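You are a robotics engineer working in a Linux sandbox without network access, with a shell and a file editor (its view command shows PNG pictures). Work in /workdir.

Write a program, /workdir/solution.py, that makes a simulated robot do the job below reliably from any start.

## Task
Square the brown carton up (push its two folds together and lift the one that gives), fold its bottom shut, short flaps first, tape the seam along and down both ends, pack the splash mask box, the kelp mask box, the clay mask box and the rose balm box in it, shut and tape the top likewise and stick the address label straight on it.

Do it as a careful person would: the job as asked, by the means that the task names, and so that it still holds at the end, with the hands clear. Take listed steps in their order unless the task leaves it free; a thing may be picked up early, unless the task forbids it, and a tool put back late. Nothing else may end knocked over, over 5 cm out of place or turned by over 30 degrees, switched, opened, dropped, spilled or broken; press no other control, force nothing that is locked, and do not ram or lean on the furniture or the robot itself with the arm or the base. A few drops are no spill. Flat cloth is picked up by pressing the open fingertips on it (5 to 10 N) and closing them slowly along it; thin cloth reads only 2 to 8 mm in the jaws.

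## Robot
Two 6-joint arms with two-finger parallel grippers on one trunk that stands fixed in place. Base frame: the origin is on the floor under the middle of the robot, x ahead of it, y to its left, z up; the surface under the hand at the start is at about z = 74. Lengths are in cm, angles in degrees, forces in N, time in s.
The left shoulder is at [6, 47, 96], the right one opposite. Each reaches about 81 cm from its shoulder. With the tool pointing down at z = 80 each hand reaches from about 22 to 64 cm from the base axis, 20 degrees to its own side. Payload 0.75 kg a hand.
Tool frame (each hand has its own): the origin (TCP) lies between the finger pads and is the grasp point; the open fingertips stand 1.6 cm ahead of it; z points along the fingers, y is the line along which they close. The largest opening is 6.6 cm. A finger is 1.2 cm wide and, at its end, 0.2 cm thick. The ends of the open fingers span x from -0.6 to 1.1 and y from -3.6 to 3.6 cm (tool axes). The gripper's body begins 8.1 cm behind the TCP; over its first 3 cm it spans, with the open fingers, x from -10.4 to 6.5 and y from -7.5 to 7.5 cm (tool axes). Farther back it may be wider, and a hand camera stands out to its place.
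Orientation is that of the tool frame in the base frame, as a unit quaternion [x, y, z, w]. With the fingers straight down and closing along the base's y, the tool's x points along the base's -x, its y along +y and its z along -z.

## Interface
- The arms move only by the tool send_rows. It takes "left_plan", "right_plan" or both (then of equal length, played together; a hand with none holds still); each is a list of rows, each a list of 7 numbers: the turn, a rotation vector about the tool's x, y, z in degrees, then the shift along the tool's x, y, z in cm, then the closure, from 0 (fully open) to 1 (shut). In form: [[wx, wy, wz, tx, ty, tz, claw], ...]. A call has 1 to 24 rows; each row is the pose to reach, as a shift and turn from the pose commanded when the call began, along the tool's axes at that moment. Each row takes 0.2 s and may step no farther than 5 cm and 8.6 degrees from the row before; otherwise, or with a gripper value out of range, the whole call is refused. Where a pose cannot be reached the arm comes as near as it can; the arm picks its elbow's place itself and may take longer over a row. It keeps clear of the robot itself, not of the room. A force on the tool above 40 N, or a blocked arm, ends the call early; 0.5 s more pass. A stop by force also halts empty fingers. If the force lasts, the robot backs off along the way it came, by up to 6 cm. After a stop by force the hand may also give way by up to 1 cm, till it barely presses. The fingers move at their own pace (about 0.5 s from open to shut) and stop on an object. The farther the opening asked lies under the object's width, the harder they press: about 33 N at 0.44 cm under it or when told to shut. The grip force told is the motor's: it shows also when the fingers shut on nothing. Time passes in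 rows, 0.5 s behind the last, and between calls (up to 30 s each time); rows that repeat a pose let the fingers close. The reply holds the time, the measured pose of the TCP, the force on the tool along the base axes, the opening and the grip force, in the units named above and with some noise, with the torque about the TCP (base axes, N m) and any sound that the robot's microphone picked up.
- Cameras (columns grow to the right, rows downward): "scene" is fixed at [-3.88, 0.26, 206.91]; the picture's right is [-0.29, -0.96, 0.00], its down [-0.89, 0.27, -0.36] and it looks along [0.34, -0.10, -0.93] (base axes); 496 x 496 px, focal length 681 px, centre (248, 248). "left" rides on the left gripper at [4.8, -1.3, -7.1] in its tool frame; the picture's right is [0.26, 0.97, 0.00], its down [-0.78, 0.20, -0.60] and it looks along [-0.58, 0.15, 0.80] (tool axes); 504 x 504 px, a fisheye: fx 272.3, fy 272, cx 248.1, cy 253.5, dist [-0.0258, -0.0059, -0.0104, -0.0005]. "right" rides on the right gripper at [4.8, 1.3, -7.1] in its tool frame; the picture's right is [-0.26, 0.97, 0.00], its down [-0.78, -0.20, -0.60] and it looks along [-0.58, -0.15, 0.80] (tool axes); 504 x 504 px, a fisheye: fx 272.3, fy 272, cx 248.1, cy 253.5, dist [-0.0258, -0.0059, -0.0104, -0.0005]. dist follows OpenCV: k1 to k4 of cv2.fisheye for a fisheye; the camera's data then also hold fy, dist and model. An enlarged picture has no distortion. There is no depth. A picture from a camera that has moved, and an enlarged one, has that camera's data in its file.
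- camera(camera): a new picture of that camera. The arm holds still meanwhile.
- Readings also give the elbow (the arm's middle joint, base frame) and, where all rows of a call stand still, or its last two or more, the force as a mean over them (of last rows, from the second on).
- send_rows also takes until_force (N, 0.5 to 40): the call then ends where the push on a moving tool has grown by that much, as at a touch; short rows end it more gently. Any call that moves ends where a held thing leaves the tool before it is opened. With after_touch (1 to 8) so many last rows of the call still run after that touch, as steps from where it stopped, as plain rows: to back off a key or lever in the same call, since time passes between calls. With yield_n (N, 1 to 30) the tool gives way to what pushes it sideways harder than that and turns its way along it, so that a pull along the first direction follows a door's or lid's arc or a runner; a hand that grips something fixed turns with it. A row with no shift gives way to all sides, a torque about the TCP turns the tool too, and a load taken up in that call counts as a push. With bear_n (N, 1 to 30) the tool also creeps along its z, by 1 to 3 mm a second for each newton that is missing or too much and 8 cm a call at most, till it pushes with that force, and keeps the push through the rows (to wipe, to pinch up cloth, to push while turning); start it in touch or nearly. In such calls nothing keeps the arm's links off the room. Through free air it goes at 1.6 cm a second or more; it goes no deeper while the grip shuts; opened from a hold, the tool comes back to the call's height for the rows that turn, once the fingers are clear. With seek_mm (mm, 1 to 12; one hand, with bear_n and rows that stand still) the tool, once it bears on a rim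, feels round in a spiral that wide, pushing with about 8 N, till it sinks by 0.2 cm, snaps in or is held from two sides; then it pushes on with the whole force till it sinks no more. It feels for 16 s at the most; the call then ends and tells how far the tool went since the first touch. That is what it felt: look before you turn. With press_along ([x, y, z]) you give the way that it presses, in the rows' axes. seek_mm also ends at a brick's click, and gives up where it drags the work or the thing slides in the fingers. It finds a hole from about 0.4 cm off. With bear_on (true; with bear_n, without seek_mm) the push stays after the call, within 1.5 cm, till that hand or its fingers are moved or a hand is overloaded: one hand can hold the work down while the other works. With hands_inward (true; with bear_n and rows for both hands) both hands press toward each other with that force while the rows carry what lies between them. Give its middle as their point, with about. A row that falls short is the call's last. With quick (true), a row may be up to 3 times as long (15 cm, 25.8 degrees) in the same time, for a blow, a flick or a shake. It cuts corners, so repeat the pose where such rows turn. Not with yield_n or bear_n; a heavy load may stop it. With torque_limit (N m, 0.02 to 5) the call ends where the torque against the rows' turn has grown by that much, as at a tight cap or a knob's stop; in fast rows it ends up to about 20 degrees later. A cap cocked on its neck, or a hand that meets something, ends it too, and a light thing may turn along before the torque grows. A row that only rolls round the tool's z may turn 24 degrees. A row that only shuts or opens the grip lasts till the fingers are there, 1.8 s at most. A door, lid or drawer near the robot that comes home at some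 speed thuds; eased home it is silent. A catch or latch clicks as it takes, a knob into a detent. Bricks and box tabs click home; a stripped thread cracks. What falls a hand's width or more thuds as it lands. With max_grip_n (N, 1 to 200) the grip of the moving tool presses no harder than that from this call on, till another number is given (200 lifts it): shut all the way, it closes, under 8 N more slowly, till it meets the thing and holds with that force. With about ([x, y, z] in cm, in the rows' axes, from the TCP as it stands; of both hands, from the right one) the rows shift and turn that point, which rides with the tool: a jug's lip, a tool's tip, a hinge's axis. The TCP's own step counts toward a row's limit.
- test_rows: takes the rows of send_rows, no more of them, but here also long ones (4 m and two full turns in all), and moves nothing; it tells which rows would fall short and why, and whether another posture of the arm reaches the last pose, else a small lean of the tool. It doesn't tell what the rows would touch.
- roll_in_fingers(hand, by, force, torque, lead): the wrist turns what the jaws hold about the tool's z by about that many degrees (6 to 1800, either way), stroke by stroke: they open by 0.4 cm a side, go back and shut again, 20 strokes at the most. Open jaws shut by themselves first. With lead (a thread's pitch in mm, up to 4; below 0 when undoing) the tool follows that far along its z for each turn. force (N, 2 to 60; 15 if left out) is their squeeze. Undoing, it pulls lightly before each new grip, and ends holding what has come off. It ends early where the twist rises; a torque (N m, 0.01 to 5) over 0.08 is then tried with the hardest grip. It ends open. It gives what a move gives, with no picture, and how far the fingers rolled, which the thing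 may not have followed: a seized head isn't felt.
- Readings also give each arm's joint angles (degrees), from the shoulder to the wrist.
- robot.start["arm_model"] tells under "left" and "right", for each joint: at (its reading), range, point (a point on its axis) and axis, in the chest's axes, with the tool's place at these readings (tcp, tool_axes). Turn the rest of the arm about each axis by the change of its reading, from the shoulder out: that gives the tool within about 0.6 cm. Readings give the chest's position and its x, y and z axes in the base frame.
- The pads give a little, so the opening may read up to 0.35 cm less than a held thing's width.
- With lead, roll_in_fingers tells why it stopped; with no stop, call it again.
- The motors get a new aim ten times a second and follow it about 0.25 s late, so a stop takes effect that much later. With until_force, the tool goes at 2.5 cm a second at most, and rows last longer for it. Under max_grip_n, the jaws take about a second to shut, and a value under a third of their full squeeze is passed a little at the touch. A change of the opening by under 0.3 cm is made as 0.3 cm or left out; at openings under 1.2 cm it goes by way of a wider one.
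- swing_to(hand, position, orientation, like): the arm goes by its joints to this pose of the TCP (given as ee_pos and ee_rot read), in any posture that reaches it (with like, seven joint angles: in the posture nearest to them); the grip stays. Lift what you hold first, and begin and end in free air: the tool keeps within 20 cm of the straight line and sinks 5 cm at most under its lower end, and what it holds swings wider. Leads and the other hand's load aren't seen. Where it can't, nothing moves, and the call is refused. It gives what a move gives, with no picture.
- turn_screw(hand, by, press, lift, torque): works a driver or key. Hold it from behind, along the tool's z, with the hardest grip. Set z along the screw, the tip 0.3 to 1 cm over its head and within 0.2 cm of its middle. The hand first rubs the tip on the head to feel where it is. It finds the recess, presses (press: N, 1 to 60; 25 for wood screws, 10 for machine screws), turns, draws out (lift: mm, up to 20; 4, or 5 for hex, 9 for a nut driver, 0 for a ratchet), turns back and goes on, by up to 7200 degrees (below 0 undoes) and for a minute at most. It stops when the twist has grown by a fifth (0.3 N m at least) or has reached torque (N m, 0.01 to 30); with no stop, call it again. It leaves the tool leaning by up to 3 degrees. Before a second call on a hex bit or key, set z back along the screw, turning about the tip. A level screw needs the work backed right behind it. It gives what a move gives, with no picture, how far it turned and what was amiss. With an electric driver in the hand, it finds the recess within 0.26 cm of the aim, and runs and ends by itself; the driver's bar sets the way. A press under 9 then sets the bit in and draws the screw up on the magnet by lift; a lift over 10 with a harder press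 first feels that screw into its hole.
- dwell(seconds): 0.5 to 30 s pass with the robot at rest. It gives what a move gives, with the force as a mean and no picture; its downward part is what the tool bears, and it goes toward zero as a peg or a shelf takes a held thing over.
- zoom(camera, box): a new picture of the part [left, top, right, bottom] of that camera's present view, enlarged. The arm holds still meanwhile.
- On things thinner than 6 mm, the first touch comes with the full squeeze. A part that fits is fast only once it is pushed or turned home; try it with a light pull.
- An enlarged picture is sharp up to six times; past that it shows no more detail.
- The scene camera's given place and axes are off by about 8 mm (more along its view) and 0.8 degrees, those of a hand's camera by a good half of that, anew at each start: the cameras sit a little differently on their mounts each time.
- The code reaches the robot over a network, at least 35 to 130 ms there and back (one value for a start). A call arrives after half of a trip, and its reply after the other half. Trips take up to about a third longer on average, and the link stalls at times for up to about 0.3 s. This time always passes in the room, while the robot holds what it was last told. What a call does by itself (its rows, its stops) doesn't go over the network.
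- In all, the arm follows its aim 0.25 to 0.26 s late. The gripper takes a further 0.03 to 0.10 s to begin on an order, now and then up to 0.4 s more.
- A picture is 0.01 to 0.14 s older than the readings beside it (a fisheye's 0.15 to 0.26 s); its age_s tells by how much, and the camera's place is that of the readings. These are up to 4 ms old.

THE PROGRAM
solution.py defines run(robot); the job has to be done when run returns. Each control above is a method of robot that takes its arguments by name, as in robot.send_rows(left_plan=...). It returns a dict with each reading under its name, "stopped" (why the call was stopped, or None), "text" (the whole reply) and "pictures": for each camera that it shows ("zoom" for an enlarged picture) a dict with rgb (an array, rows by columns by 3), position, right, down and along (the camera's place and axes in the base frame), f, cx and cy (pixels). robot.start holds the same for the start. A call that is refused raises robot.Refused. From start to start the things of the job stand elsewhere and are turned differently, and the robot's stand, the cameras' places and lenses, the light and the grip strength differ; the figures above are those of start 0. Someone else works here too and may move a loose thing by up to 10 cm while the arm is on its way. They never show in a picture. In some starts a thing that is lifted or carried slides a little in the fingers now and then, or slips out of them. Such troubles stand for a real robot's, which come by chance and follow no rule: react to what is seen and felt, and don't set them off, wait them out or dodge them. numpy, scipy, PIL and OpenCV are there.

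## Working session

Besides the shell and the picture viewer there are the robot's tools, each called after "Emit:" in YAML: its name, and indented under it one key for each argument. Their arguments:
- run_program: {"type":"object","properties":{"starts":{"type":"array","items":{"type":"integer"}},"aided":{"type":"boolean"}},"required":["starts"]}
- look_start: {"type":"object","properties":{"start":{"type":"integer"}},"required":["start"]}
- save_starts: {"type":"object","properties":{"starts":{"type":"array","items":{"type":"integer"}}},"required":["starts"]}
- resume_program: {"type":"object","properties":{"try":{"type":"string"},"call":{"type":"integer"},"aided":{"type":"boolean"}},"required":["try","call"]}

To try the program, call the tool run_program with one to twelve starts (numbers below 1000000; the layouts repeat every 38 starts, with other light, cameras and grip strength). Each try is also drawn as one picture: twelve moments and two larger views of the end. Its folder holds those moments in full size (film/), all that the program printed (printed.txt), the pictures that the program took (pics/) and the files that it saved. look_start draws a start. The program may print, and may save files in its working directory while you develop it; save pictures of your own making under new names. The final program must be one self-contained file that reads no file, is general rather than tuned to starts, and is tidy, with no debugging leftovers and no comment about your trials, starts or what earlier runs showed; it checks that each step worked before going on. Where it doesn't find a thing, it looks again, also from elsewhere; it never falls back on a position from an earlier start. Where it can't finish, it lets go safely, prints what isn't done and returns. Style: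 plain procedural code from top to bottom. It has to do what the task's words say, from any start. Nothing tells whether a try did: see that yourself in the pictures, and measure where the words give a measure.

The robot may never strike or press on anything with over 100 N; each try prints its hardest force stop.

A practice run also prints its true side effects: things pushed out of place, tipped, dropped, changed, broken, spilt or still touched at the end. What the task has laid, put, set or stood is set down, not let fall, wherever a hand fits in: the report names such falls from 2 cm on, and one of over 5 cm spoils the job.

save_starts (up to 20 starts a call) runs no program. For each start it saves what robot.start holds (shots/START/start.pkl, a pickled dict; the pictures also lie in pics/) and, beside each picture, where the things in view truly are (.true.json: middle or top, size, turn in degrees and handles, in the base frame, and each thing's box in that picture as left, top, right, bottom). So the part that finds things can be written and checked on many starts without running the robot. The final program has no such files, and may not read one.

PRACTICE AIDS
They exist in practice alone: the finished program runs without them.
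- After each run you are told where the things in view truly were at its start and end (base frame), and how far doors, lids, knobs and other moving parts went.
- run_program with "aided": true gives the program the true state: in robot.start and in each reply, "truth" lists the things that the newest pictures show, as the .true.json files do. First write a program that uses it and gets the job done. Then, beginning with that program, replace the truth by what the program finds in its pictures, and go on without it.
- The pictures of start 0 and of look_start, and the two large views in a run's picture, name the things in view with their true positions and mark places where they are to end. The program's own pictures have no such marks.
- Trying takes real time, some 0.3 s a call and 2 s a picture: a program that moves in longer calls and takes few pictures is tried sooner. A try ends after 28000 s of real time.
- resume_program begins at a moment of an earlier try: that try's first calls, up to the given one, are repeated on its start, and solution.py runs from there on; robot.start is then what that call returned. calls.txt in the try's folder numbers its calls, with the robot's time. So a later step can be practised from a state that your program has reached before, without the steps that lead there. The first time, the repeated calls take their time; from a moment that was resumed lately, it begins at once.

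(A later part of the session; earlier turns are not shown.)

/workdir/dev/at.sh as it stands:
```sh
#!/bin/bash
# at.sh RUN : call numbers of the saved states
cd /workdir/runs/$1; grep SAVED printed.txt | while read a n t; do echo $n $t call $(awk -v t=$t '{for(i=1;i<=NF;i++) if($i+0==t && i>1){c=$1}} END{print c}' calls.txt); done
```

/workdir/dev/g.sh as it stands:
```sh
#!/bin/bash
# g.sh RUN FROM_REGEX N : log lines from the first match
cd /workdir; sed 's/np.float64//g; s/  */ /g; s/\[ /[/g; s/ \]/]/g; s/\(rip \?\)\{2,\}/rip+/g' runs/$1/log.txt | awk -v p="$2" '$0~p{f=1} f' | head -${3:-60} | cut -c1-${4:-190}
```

```bash
cd /workdir; dev/g.sh 100_start13 "level" 400 200 | grep -A9 -E "^86 " | grep -vE "^confirm|squaring room" | tail -40; for s in 0 36 24; do echo; dev/g.sh 100_start$s "^86 " 8 200; done
```

```text
 true 411.5 C[45.6, -1.1, 74.2]y-68t0 kw=178 lw=2
level [-0.06 0.02] out [-0.74 -0.26]
--
86 t538.1 l tip[41.87 8.33 75.33] lag[0.03 0.55 -0.52] r[-0.7 -0.6 -0.5] push[1.3 -3.2 0.] F[-0.1 0. 0.8] w0.0 q[39. 38. 111. 118. 24. -142.] 
 t538.1 r tip[49.62 -12.06 89.48] lag[1. -1. -0.21] r[-0.1 -0.3 1.2] push[-1.3 3.2 -2.] F[-4.1 -2.7 0.2] w0.0 q[29. 42. 58. 26. 78. -89.] 
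 538.1 C[45.4, -1.9, 74.2]y-67t0 kw=178 lw=2 rw=2
 t545.5 r tip[46.49 -3.08 84.38] lag[-0.07 0.6 0.74] r[-1.7 -0.5 -0.1] push[0. 0. -4.] F[-4.9 -3.7 -0.9] w0.0 q[39. 51. 50. 24. 72. -78.] 
 545.5 C[45.4, -1.9, 74.2]y-67t0 kw=178 lw=2 rw=2
see 581.6 [45.48 -2.01 -67.] corner 1.5 [0. 0. 0. 0.] 0.52
 true 581.6 C[45.4, -1.9, 74.2]y-67t0 kw=178 lw=2
level [-0.07 0.02] out [-0.59 -0.37]
--
86 t663.0 l tip[41.5 8.04 75.05] lag[0.12 0.5 -0.27] r[-0.9 -0.1 -0.3] push[1.3 -3.2 0.] F[-1.1 -0.4 1.1] w0.0 q[40. 38. 111. 121. 24. -143.] 
 t663.0 r tip[49.97 -12.61 89.12] lag[0.93 -0.97 0.15] r[-0.3 0.3 1.5] push[-1.3 3.2 -2.] F[-1.2 -0.8 0.1] w0.0 q[29. 43. 56. 26. 80. -90.] 
 663.0 C[45.8, -2.7, 74.2]y-67t0 kw=178 lw=2 rw=2
 t670.4 r tip[46.54 -3.81 84.45] lag[-0.05 0.73 0.67] r[-1.7 -0.2 0.3] push[0. 0. -4.] F[-4.7 -3.3 0.5] w0.0 q[39. 51. 50. 25. 74. -80.] 
 670.4 C[45.8, -2.7, 74.2]y-67t0 kw=178 lw=2 rw=2
see 706.4 [45.91 -2.84 -66.79] corner 1.5 [0. 0. 0. 0.] 0.53
 true 706.4 C[45.8, -2.7, 74.2]y-67t0 kw=178 lw=2
level [-0.08 0.03] out [-0.61 -0.34]
--
86 t745.5 l tip[41.59 7.68 74.71] lag[0.17 0.02 0.07] r[0.1 0.3 -0.6] push[1.4 -3.2 0.] F[-1.7 1.7 -0.7] w0.0 q[40. 39. 110. 119. 22. -140.] 
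 t745.5 r tip[50.96 -13.94 89.4] lag[0.26 -0.41 -0.13] r[0.1 -0.1 0.2] push[-1.4 3.2 -2.] F[-0.1 -2.3 1.2] w0.0 q[27. 43. 56. 26. 80. -91.] 
 745.5 C[45.5, -2.9, 74.5]y-66t2 kw=91 lw=89 rw=89
 t752.9 r tip[46.87 -4.23 84.47] lag[-0.15 0.35 0.67] r[-1.7 -0.4 -0.2] push[0. 0. -4.] F[-3.7 -2.9 -0.3] w0.0 q[38. 51. 51. 25. 74. -81.] 
 752.9 C[41.7, 10.9, 74.2]y-76t0 kw=154 lw=26 rw=26
see 789.3 [42.09 10.86 -75.55] corner 27.1 [0. 0. 0. 0.] 0.50
 true 789.3 C[41.7, 10.9, 74.2]y-76t0 kw=154 lw=26 rw=26
shift splash mask box left [35.73 37.02 179.23] [37.11 39.79 180.] lasting
--
86 t910.3 l tip[39. 21.59 74.65] lag[0.31 0.32 0.13] r[-0.3 0.6 -0.4] push[0.9 -3.4 0.] F[0.6 1. -0.5] w0.0 q[19. 33. 128. 102. 38. -152.] 
 t910.3 r tip[44.76 -0.71 89.33] lag[0.43 -0.58 -0.16] r[0.1 -0.1 0.6] push[-0.9 3.4 -2.] F[-3.5 -4.9 2.3] w0.0 q[42. 46. 51. 24. 72. -68.] 
 910.3 C[41.5, 10.6, 74.5]y-74t2 kw=89 lw=91 rw=91
 t917.8 r tip[42.56 9.39 83.94] lag[-0.16 0.36 1.09] r[-1.7 -0. 0.4] push[0. 0. -4.] F[-4. -5.3 -0.1] w0.0 q[51. 64. 26. 21. 69. -56.] 
 917.8 C[39.9, 14.8, 74.2]y-78t0 kw=146 lw=34 rw=34
see 952.4 [40.34 14.67 -78.4] corner 34.6 [0. 0. 0. 0.] 0.52
 true 952.4 C[39.9, 14.8, 74.2]y-78t0 kw=146 lw=34 rw=34
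TROUBLE the carton does not stay square 952.4
see 990.8 [40.34 14.72 -78.18] corner 34.0 [0. 0. 0. 0.] 0.52
 true 990.8 C[39.9, 14.8, 74.2]y-78t0 kw=146 lw=34 rw=34

86 t390.8 l tip[39.41 4.37 74.94] lag[0.23 0.18 0.05] r[-0.4 0.1 -0.4] push[0.7 -3.4 0.] F[-0.5 1.5 -0.1] w0.0 q[42. 41. 105. 102. 26. -130.] 
 t390.8 r tip[44.52 -18.61 89.66] lag[-0.01 -0.31 -0.22] r[0.1 -0.5 0.2] push[-0.7 3.4 -2.] F[-1.7 -2.7 4.3] w0.0 q[26. 23. 91. 28. 62. -89.] 
 390.8 C[41.9, -6.7, 74.6]y-78t2 kw=91 lw=89 rw=89
 t398.5 r tip[42.97 -8.9 85.55] lag[-0.78 1.13 -0.26] r[-1.1 -0.7 -0.6] push[0. 0. -4.] F[-5.2 -9.5 12.4] w0.0 q[37. 33. 82. 27. 56. -77.] 
 398.5 C[42.4, -8.3, 74.2]y-79t0 ktf=-12 kw=45 lw=135 rw=135
see 433.6 [41.68 -9.07 -84.55] corner 92.5 [0. 0. 0. 0.] 0.54
 true 433.6 C[41.8, -9.1, 74.2]y-85t0 kw=88 ltf=7 lw=92 rw=92
== 3 fold its bottom shut 435.5 cpu 56

86 t450.1 l tip[42.63 -9.44 75.14] lag[1.26 0.99 -0.68] r[-0.8 0.1 -1.5] push[-0. -3.5 0.] F[0.9 -2.4 1.4] w0.0 q[48. 62. 58. 56. 38. -84.] 
 t450.1 r tip[43.31 -32.12 88.7] lag[0.29 -0.49 0.06] r[-0.2 -0.5 1.1] push[0. 3.5 -2.] F[-0.4 -0.4 -1.] w0.0 q[9. 12. 110. 30. 58. -98.] 
 450.1 C[42.7, -17.1, 74.2]y-89t0 kw=178 lw=2 rw=2
 t457.6 r tip[43.53 -21.65 83.92] lag[0.2 0.44 0.69] r[-1.2 0.1 0.6] push[0. 0. -4.] F[-1. -1.9 0.4] w0.0 q[24. 22. 104. 31. 47. -86.] 
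 457.6 C[42.6, -16.3, 74.2]y-89t0 kw=178 lw=2 rw=2
see 492.1 [42.77 -16.25 -88.55] corner 2.1 [0. 0. 0. 0.] 0.54
 true 492.1 C[42.6, -16.3, 74.2]y-89t0 kw=178 lw=2
squaring room 1.5

86 t271.2 l tip[45.83 8.03 74.42] lag[0.11 0.02 0.08] r[-0.1 0.3 -0.1] push[-0. -3.5 0.] F[0.5 1.5 -0.5] w0.0 q[31. 48. 90. 72. 41. -117.] 
 t271.2 r tip[45.72 -15.85 88.93] lag[0.06 -0.06 -0.18] r[-0.2 -0.3 -0.] push[0. 3.5 -2.] F[-0.3 -3.3 5.] w0.0 q[29. 24. 90. 27. 55. -74.] 
 271.2 C[45.8, -3.2, 74.5]y-90t2 kw=92 lw=88 rw=88
 t278.9 r tip[45.9 -5.2 83.56] lag[-0.04 0.68 1.04] r[-1.5 -0.1 0.2] push[0. 0. -4.] F[-2.8 -2.1 1.6] w0.0 q[40. 41. 72. 23. 53. -62.] 
 278.9 C[45.8, -2.7, 74.2]y-89t0 kw=45 lw=135 rw=135
see 313.6 [45.49 -2.66 -89.72] corner 92.8 [0. 0. 0. 0.] 0.55
 true 313.6 C[45.8, -2.4, 74.2]y-89t0 kw=88 lw=92 rw=92
== 3 fold its bottom shut 315.4 cpu 50
```

```bash
cd /workdir; dev/g.sh 100_start24 "gun fit" 75 150 | grep -vE "^confirm|^see|^ true" | head -60; dev/at.sh 100_start24; dev/at.sh 100_start0; dev/at.sh 100_start13;  dev/at.sh 100_start36
```

```text
 gun fit [-0.5 2.99 1.28 0.52 -0.1 0.68] 0.64
16.4 0.7 -5 [16. 0.4 0.8] L-6 ax [-3. 1.] mine [16.1 -0.3 -0.] F [2. 5. -3.] w 2.2 
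12.4 5.5 -5 [12.3 0.6 6.4] L-2 ax [0. -1.] mine [11.1 0.3 6.] F [2. -1. -2.] w 2.23 iprip+
-2.0 6.8 -5 [-2.8 -0.2 7.2] L-5 ax [1. 0.] mine [-2.7 -0.2 6.6] F [1. 2. 2.] w 2.2 iprip+
 ! 636.5 {'heard': 'rip, rip'}
-11.3 6.8 44 [-12.3 -0.6 6.1] L45 ax [0. 1.] mine [-11.9 -0.3 5.8] F [2. -2. -4.] w 2.16 , rip+
-12.4 0.7 48 [-12.5 -0.8 -0.2] L46 ax [-5. -0.] mine [-10.5 0.1 0.8] F [-3. -1. -3.] w 2.27 
 ! 651.5 {'heard': 'snap'}
-19.4 12.0 24 [-20.8 -0.2 11.2] L22 ax [-1. -1.] mine [-19. -0.2 11.2] F [3. -3. -6.] w 2.27 snap
heard rip+| rip+| rip+, rip+| | snap
TROUBLE the tape did not hold all the way 705.2
gripped t773.3 r tip[43.93 -47.07 74.45] lag[0.37 -0.18 -0.02] r[-0. 0.7 0.4] push[0. 0. 0.] F[2.1 0.5 0.2] w2.16 q[-2. 23. 127. 10. 16. 159.] 
holding t801.4 l tip[32.05 -6.58 93.19] lag[0.07 0.22 -0.16] r[-0.6 -0.3 -0.3] push[0. 0. -16.] F[1. 0.5 16.6] w6.59 q[70. 32. 71. -22. 52. 44.] 
 801.4 C[33.2, -16.4, 87.2]y-35t90 fbf=90 kbf=90 kw=90 lbf=91 lw=90 rbf=91
 gun fit [-0.56 4.62 1.65 0.55 0.07 0.38] 0.63
16.4 0.7 -5 [15.5 0.2 0.8] L-7 ax [1. 1.] mine [15.8 -0.2 -0.2] F [4. 4. -4.] w 2.16 
12.4 5.5 -5 [11.8 0.5 6.8] L-3 ax [2. -1.] mine [10.8 0.4 6.3] F [1. -3. -2.] w 2.23 iprip+
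-2.0 6.8 -5 [-2.8 -0.2 7.3] L-5 ax [3. 0.] mine [-2.6 -0.2 6.5] F [2. 3. 2.] w 2.16 iprip+
-11.3 6.8 44 [-12.4 -0.4 5.9] L45 ax [-1. -0.] mine [-12. -0.1 5.6] F [3. -3. -6.] w 2.2 iprip+
-12.4 0.7 48 [-12.5 -0.1 -0.5] L46 ax [-2. -0.] mine [-10.7 0.1 0.6] F [-4. 0. -3.] w 2.27 
 ! 853.1 {'heard': 'snap'}
-19.4 12.0 24 [-20.9 -0.4 11.2] L21 ax [0. -0.] mine [-19. -0.3 11.2] F [2. -3. -6.] w 2.27 snap
heard rip+| rip+| rip+| | snap
TROUBLE the tape did not hold all the way 907.1
gripped t974.1 r tip[44.76 -47.36 74.39] lag[0.06 0.09 0.03] r[0. -0.5 -0.1] push[0. 0. 0.] F[0.9 -0.7 0.2] w2.2 q[-2. 24. 126. 11. 15. 159.] 
holding t1001.9 l tip[31.97 -6.57 93.21] lag[0.12 0.16 -0.17] r[-0.3 -0. 0.3] push[0. 0. -16.] F[1.3 -0.1 17.6] w6.59 q[70. 32. 71. -22. 53. 44.] 
 1001.9 C[33.2, -16.4, 87.1]y-35t90 fbf=90 kbf=90 kw=90 lbf=91 lw=90 rbf=90
 gun fit [-1.05 2.3 -1.3 0.37 0.06 0.69] 0.61
16.4 0.7 -5 [16.4 0.1 0.3] L-4 ax [-0. 1.] mine [16. -0.3 -0.2] F [3. 4. -4.] w 2.2 
12.4 5.5 -5 [12.4 0.2 6.] L-2 ax [2. 0.] mine [11.1 0.1 5.6] F [2. -2. -4.] w 2.2 rip
 ! 1020.9 {'heard': 'snap, rip'}
-2.0 6.8 -5 [11.6 -4.2 6.2] L21 ax [12. 13.] mine [4.6 -0.9 5.2] F [15. 3. -2.] w 3.17 nap, rip
 ! 1039.9 {'heard': 'snap'}
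-11.3 6.8 44 [-11.3 -6.9 7.7] L50 ax [-9. 17.] mine [-11.4 0.2 6.] F [2. -2. -2.] w 2.05 snap
-12.4 0.7 48 [-8.4 -9.1 7.5] L68 ax [-19. 20.] mine [-8.4 0.7 2.8] F [-3. 3. 8.] w 2.27 
-19.4 12.0 24 [-20.2 -9.5 13.1] L26 ax [-7. 23.] mine [-18.7 -0.3 10.9] F [3. -3. -6.] w 1.87 
heard rip | snap, rip | snap | | 
TROUBLE the tape did not hold all the way 1109.2
s0 196.6 call 108
s1 201.4 call 109
s2 315.4 call 187
s3 551.9 call 322
s0 196.7 call 108
s1 202.3 call 109
s2 435.5 call 273
s3 669.4 call 409
s4 836.2 call 528
s5 950.0 call 606
s6 1278.5 call 820
s7 1464.2 call 898
s0 191.5 call 108
s1 196.3 call 109
s0 194.0 call 108
s1 199.4 call 109
s2 577.2 call 374
s3 807.5 call 509
s4 1161.7 call 759
s5 1277.0 call 841
s6 1611.5 call 1064
s7 1833.0 call 1180
```

```bash
cd /workdir; for s in 0 36; do echo == $s; dev/g.sh 100_start$s "gun fit" 500 130 | grep -E "^(-?[0-9.]+ [0-9.]+ -?[0-9]+ \[|heard|==|TROUBLE|  ?gun fit| !)" | head -64; done
```

```text
== 0
 gun fit [-0.79 -3.61 -0.19 0.12 -0.04 0.27] 0.69
16.4 0.7 -5 [16.5 -0.3 -0.5] L-5 ax [-1. 2.] mine [16.3 -0.3 -0.5] F [3. 3. -4.] w 2.18 
12.4 5.5 -5 [12.3 0.3 5.5] L-3 ax [1. -1.] mine [11.3 0.2 5.7] F [5. 0. -5.] w 2.21 rip+
-2.0 6.8 -5 [-2.4 -0.1 6.6] L-4 ax [0. 0.] mine [-2.7 -0.1 6.7] F [1. 2. 2.] w 2.18 iprip+
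-11.3 6.8 44 [-12.1 -0.3 5.9] L46 ax [-0. -0.] mine [-12.2 -0.1 5.8] F [2. -2. -4.] w 2.18 iprip+
-12.4 0.7 48 [-12.6 -0.1 -0.1] L49 ax [-0. -0.] mine [-11.6 0.1 0.8] F [-6. -0. -3.] w 2.21 iprip+
 ! 770.8 {'heard': 'snap'}
-19.4 12.0 24 [-20.2 -0.5 11.] L24 ax [0. 1.] mine [-19. -0.2 11.3] F [2. -3. -5.] w 2.21 snap
heard rip+| rip+| rip+| rip+| snap
== 5 turn the carton over 836.2 cpu 71
== 6 pack the boxes 950.0 cpu 81
== 7 fold the top shut 1278.5 cpu 88
== 8 tape the top 1464.2 cpu 90
 gun fit [0.06 3.77 -0.3 0.26 0.17 0.41] 0.70
16.4 0.7 -5 [16. -0.5 -0.7] L-5 ax [-1. 2.] mine [15.9 -0.6 -0.7] F [3. 2. -4.] w 2.18 
12.4 5.5 -5 [11.7 0.4 6.] L-4 ax [2. -0.] mine [11.1 0.4 5.8] F [4. 0. -3.] w 2.21 rip+
-2.0 6.8 -5 [-2.6 -0.5 6.6] L-5 ax [0. 1.] mine [-2.6 -0.2 6.5] F [2. 3. 2.] w 2.18 iprip+
-11.3 6.8 44 [-11.9 -0.6 6.1] L46 ax [-1. 1.] mine [-11.7 -0. 6.1] F [2. -3. -5.] w 2.18 iprip+
-12.4 0.7 48 [-12. -0.1 5.9] L61 ax [1. 2.] mine [-13. 1.7 4.2] F [-16. 2. 17.] w 2.34 
 ! 1621.1 {'heard': 'snap'}
-19.4 12.0 24 [-19.1 -1.4 11.4] L27 ax [-3. 3.] mine [-18.9 -0.7 10.9] F [-1. 1. -5.] w 2.18 snap
heard rip+| rip+| rip+| | snap
TROUBLE the tape did not hold all the way 1675.8
 gun fit [-0.61 5.29 -0.46 0.19 0.1 0.32] 0.69
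16.4 0.7 -5 [16.3 -0.7 -0.6] L-5 ax [1. 2.] mine [16.3 -0.6 -0.6] F [2. 3. -4.] w 2.18 
12.4 5.5 -5 [11.5 0.5 6.3] L-4 ax [-1. -1.] mine [10.8 0.4 6.4] F [2. 0. -4.] w 2.21 iprip+
-2.0 6.8 -5 [-2.8 -0.4 6.7] L-5 ax [-2. 2.] mine [-2.8 -0.2 6.6] F [1. 3. 0.] w 2.18 iprip+
 ! 1803.2 {'heard': 'snap, rip'}
-11.3 6.8 44 [-11.8 -0.2 6.2] L46 ax [-1. 0.] mine [-11.7 -0. 6.2] F [1. -2. -4.] w 2.18 iprip+
-12.4 0.7 48 [-11.9 0.1 5.8] L60 ax [-0. 1.] mine [-12.7 2.1 4.6] F [-14. 2. 15.] w 2.29 
 ! 1823.1 {'heard': 'snap'}
 ! 1824.6 {'heard': 'rip, snap'}
-19.4 12.0 24 [-19.1 -1.4 11.5] L28 ax [-2. 3.] mine [-19. -0.5 11.2] F [1. -0. -5.] w 2.18 ip, snap
heard rip+| rip+| snap, rip+| | snaprip, snap
TROUBLE the tape did not hold all the way 1875.8
 gun fit [-0.27 -6.06 0.78 0.08 0.04 0.26] 0.68
16.4 0.7 -5 [15.9 -0.3 -0.1] L-6 ax [-3. 2.] mine [16. -0.5 -0.2] F [4. 3. -5.] w 2.18 
12.4 5.5 -5 [11.8 0.5 6.1] L-4 ax [1. -1.] mine [10.7 0.4 6.3] F [4. 0. -3.] w 2.21 iprip+
-2.0 6.8 -5 [-2.8 -0.5 6.6] L-5 ax [2. 0.] mine [-2.9 -0.6 6.6] F [2. 2. 0.] w 2.18 iprip+
 ! 2005.1 {'heard': 'rip, rip'}
-11.3 6.8 44 [-12.1 -0.2 6.1] L45 ax [1. -0.] mine [-11.9 -0.2 6.2] F [1. -3. -4.] w 2.18 , rip+
-12.4 0.7 48 [-12. 0.1 5.8] L61 ax [3. 2.] mine [-13. 1.6 4.3] F [-15. 2. 16.] w 2.34 
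 ! 2021.2 {'heard': 'snap'}
-19.4 12.0 24 [-19.4 -1.8 11.5] L27 ax [-1. 4.] mine [-19.1 -0.7 11.1] F [-1. 1. -6.] w 2.18 snap
heard rip+| rip+| rip+, rip+| | snap
TROUBLE the tape did not hold all the way 2075.2
== 36
 gun fit [-1.03 6.92 -0.8 0.3 -0.03 0.07] 0.68
16.4 0.7 -5 [15.9 -0.4 -0.3] L-4 ax [-2. 2.] mine [16. -0.5 -0.9] F [3. 3. -3.] w 2.17 
12.4 5.5 -5 [11.9 0.3 6.5] L-2 ax [0. -1.] mine [11.1 0.3 6.2] F [1. -3. -4.] w 2.18 iprip+
-2.0 6.8 -5 [-2.7 -0.1 7.2] L-3 ax [1. -0.] mine [-2.6 -0.1 6.8] F [2. 2. 4.] w 2.17 iprip+
-11.3 6.8 44 [-12. -0.2 6.4] L48 ax [-0. -0.] mine [-11.9 0. 6.1] F [1. -3. -2.] w 2.18 iprip+
-12.4 0.7 48 [-12.6 -0.3 -0.2] L48 ax [-1. 1.] mine [-11.2 -0. 0.6] F [-4. 0. -3.] w 2.24 rip+
 ! 903.9 {'heard': 'snap'}
-19.4 12.0 24 [-20.3 -0.1 11.1] L25 ax [-1. -0.] mine [-19. -0.3 11.2] F [2. -4. -7.] w 2.22 snap
heard rip+| rip+| rip+| rip+| snap
TROUBLE the tape did not hold all the way 955.9
 gun fit [-1.01 5.67 -0.36 0.57 0.05 0.07] 0.66
16.4 0.7 -5 [16.1 -0.4 -0.2] L-5 ax [-0. 1.] mine [16.2 -0.5 -0.9] F [4. 3. -3.] w 2.17 
12.4 5.5 -5 [12.1 0.2 6.2] L-2 ax [-1. -1.] mine [11.3 0.1 5.7] F [2. -4. -3.] w 2.21 rip+
-2.0 6.8 -5 [-2.6 0. 7.1] L-4 ax [-1. -0.] mine [-2.5 -0.1 6.6] F [2. 3. 5.] w 2.17 iprip+
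-11.3 6.8 44 [-12.6 -0.6 5.9] L46 ax [-1. -0.] mine [-11.8 -0.1 6.2] F [2. -3. -3.] w 2.18 iprip+
-12.4 0.7 48 [-12.9 -0.2 -0.5] L47 ax [-1. -0.] mine [-11.1 0. 0.4] F [-5. -0. -3.] w 2.26 rip+
 ! 1097.3 {'heard': 'snap'}
-19.4 12.0 24 [-20.6 -0. 10.8] L23 ax [1. -0.] mine [-19. -0.2 11.] F [2. -4. -6.] w 2.24 snap
heard rip+| rip+| rip+| rip+| snap
== 5 turn the carton over 1161.7 cpu 103
== 6 pack the boxes 1277.0 cpu 113
 ! 1547.9 {'stopped': 'stopped in row 3 (left hand): the held thing left the tool; the commanded pose is now the measured one'}
== 7 fold the top shut 1611.5 cpu 122
 ! 1744.0 {'stopped': 'stopped in row 1 (right hand): the force on the tool passed its limit at 42 N (the readings are from after 
== 8 tape the top 1833.0 cpu 125
 ! 1912.5 {'stopped': 'stopped in row 1 (right hand): the held thing left the tool; the commanded pose is now the measured one'}
 gun fit [2.83 -7.67 2.92 -0.78 -0.03 0.07] 0.18
TROUBLE the tape gun does not sit in the hand as it should 1929.2
TROUBLE freeing the gun is not to be seen 2021.8
TROUBLE the gun is not to be seen 2136.1
TROUBLE the gun is not to be seen 2256.6
```

```bash
cd /workdir; ls runs/100_start36 | head -30; grep -n -B3 -A12 "1547.9" runs/100_start36/log.txt | cut -c1-200; grep -n -B2 -A3 -E "left the" runs/100_start36/calls.txt runs/101_start13/calls.txt | cut -c1-220; grep -B6 -A3 "left the tool" runs/101_start13/log.txt | cut -c1-200; grep -c . runs/100_*/calls.txt
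```

```text
calls.txt
film
film.png
log.txt
pics
printed.txt
s0.pkl
s1.pkl
s2.pkl
s3.pkl
s4.pkl
s5.pkl
s6.pkl
s7.pkl
solution.py
186-packed clay mask box [ 0.    3.95  5.44 90.    0.  ] expected [38.04  1.93 66.04] seen [38.3   1.92 66.6 ] 0.62 [38.4, 1.9, 81.7]
187-pack rose balm box 24 ('left', array([ 0.  , -2.85,  4.34, 90.  ,  0.  ]))
188-confirm 1538.9 rose b True [ 30.72  21.9  449.71] d [-0.   -0.    0.15] 0.70
189:  ! 1547.9 {'stopped': 'stopped in row 3 (left hand): the held thing left the tool; the commanded pose is now the measured one'}
190:LOST t1547.9 l tip[30.61 22.   82.07] lag[0. 0. 0.] r[0. 0. 0.] push[0. 0. 0.] F[ 0.   0.8 -1.4] w0.0 q[ 45.  13. 119.   1.  48. 134.] stopped in row 3 (left hand): 
191-find rose balm box [31.45 22.07 87.09] 0.65
192-pack rose balm box 24 ('left', array([ 0.  , -2.85,  4.34, 90.  ,  0.  ]))
193-confirm 1575.0 rose b True [31.45 22.13 87.11] d [-0.    0.06  0.01] 0.66
194-in t1593.3 l tip[35.4  -4.26 79.68] lag[-0.08 -0.   -0.44] r[-0.3 -0.4 -0.2] push[0. 0. 0.] F[ 0.8 -0.7  0.1] w4.63 q[ 60.  61.  38.  -0.  81. 126.] 
195-see 1609.4 [ 36.46  -1.64 -23.78] corner 90.7 [-44.   1. -42.  -2.] 0.56
196-   true 1609.4 C[33.4, -8.8, 79.7]y156t90 ftf=-42 ktf=-43 kw=91 lw=89 rbf=90 rw=89
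197-packed rose balm box [ 0.   -2.85  4.34 90.    0.  ] expected [35.32 -4.26 66.41] seen [35.43 -4.27 66.31] 0.61 [35.5, -4.3, 79.9]
198-== 7 fold the top shut 1611.5 cpu 122
199-crease short_way ['7.1', '2.6']
200-bent t1640.4 l tip[29.72  1.25 81.59] lag[-0.52  0.31 -0.36] r[-1.  -0.7 -0.2] push[-3.8  2.5 -3.2] F[ 8.7 -5.7  7.5] w0.0 q[  66.   34.   85.   -9.   52. -134.] 
201- t1640.4 r tip[43.22 -4.09 81.62] lag[ 0.5  -0.74 -0.39] r[ 0.3 -0.6  1.1] push[ 2.9 -0.3 -8. ] F[-9.6  1.   8.3] w0.0 q[45. 55. 45.  9. 82. 67.] 
202- 1640.4 C[33.4, -8.8, 79.7]y156t90 ftf=-42 kbf=90 ktf=-43 kw=91 lbf=90 ltf=135 lw=89 rbf=90 rtf=135 rw=89
plan F [41. -6.  0.] 3.0 P [ 37.  -2. -27.] row 1 ['lr', 'lr', 'lr', 'lr']
== 2 square the carton up 198.2 cpu 58
squaring room -10.0
squaring spot [ 41.47  -7.33 -68.71] [ 45.62   0.   -68.71]
shift splash mask box left [46.67 12.43  4.79] [ 35.62  36.76 180.  ] lasting
confirm 210.1 splash True [46.63 12.23  4.65] d [-0.04 -0.2  -0.14] 0.59
  ! 221.9 {'stopped': 'stopped in row 20 (left hand): the held thing left the tool; the commanded pose is now the measured one'}
LOST t223.5 l tip[42.65 27.91 86.68] lag[ 0.05 -0.03  0.01] r[-0.   0.2 -0. ] push[0. 0. 0.] F[-1.5  0.4  1.1] w0.0 q[ 27.  17. 103.   1.  57. -42.] 
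find splash mask box None 0.00
find splash mask box None 0.00
runs/100_start0/calls.txt:1322
runs/100_start13/calls.txt:689
runs/100_start24/calls.txt:707
runs/100_start36/calls.txt:1442
```

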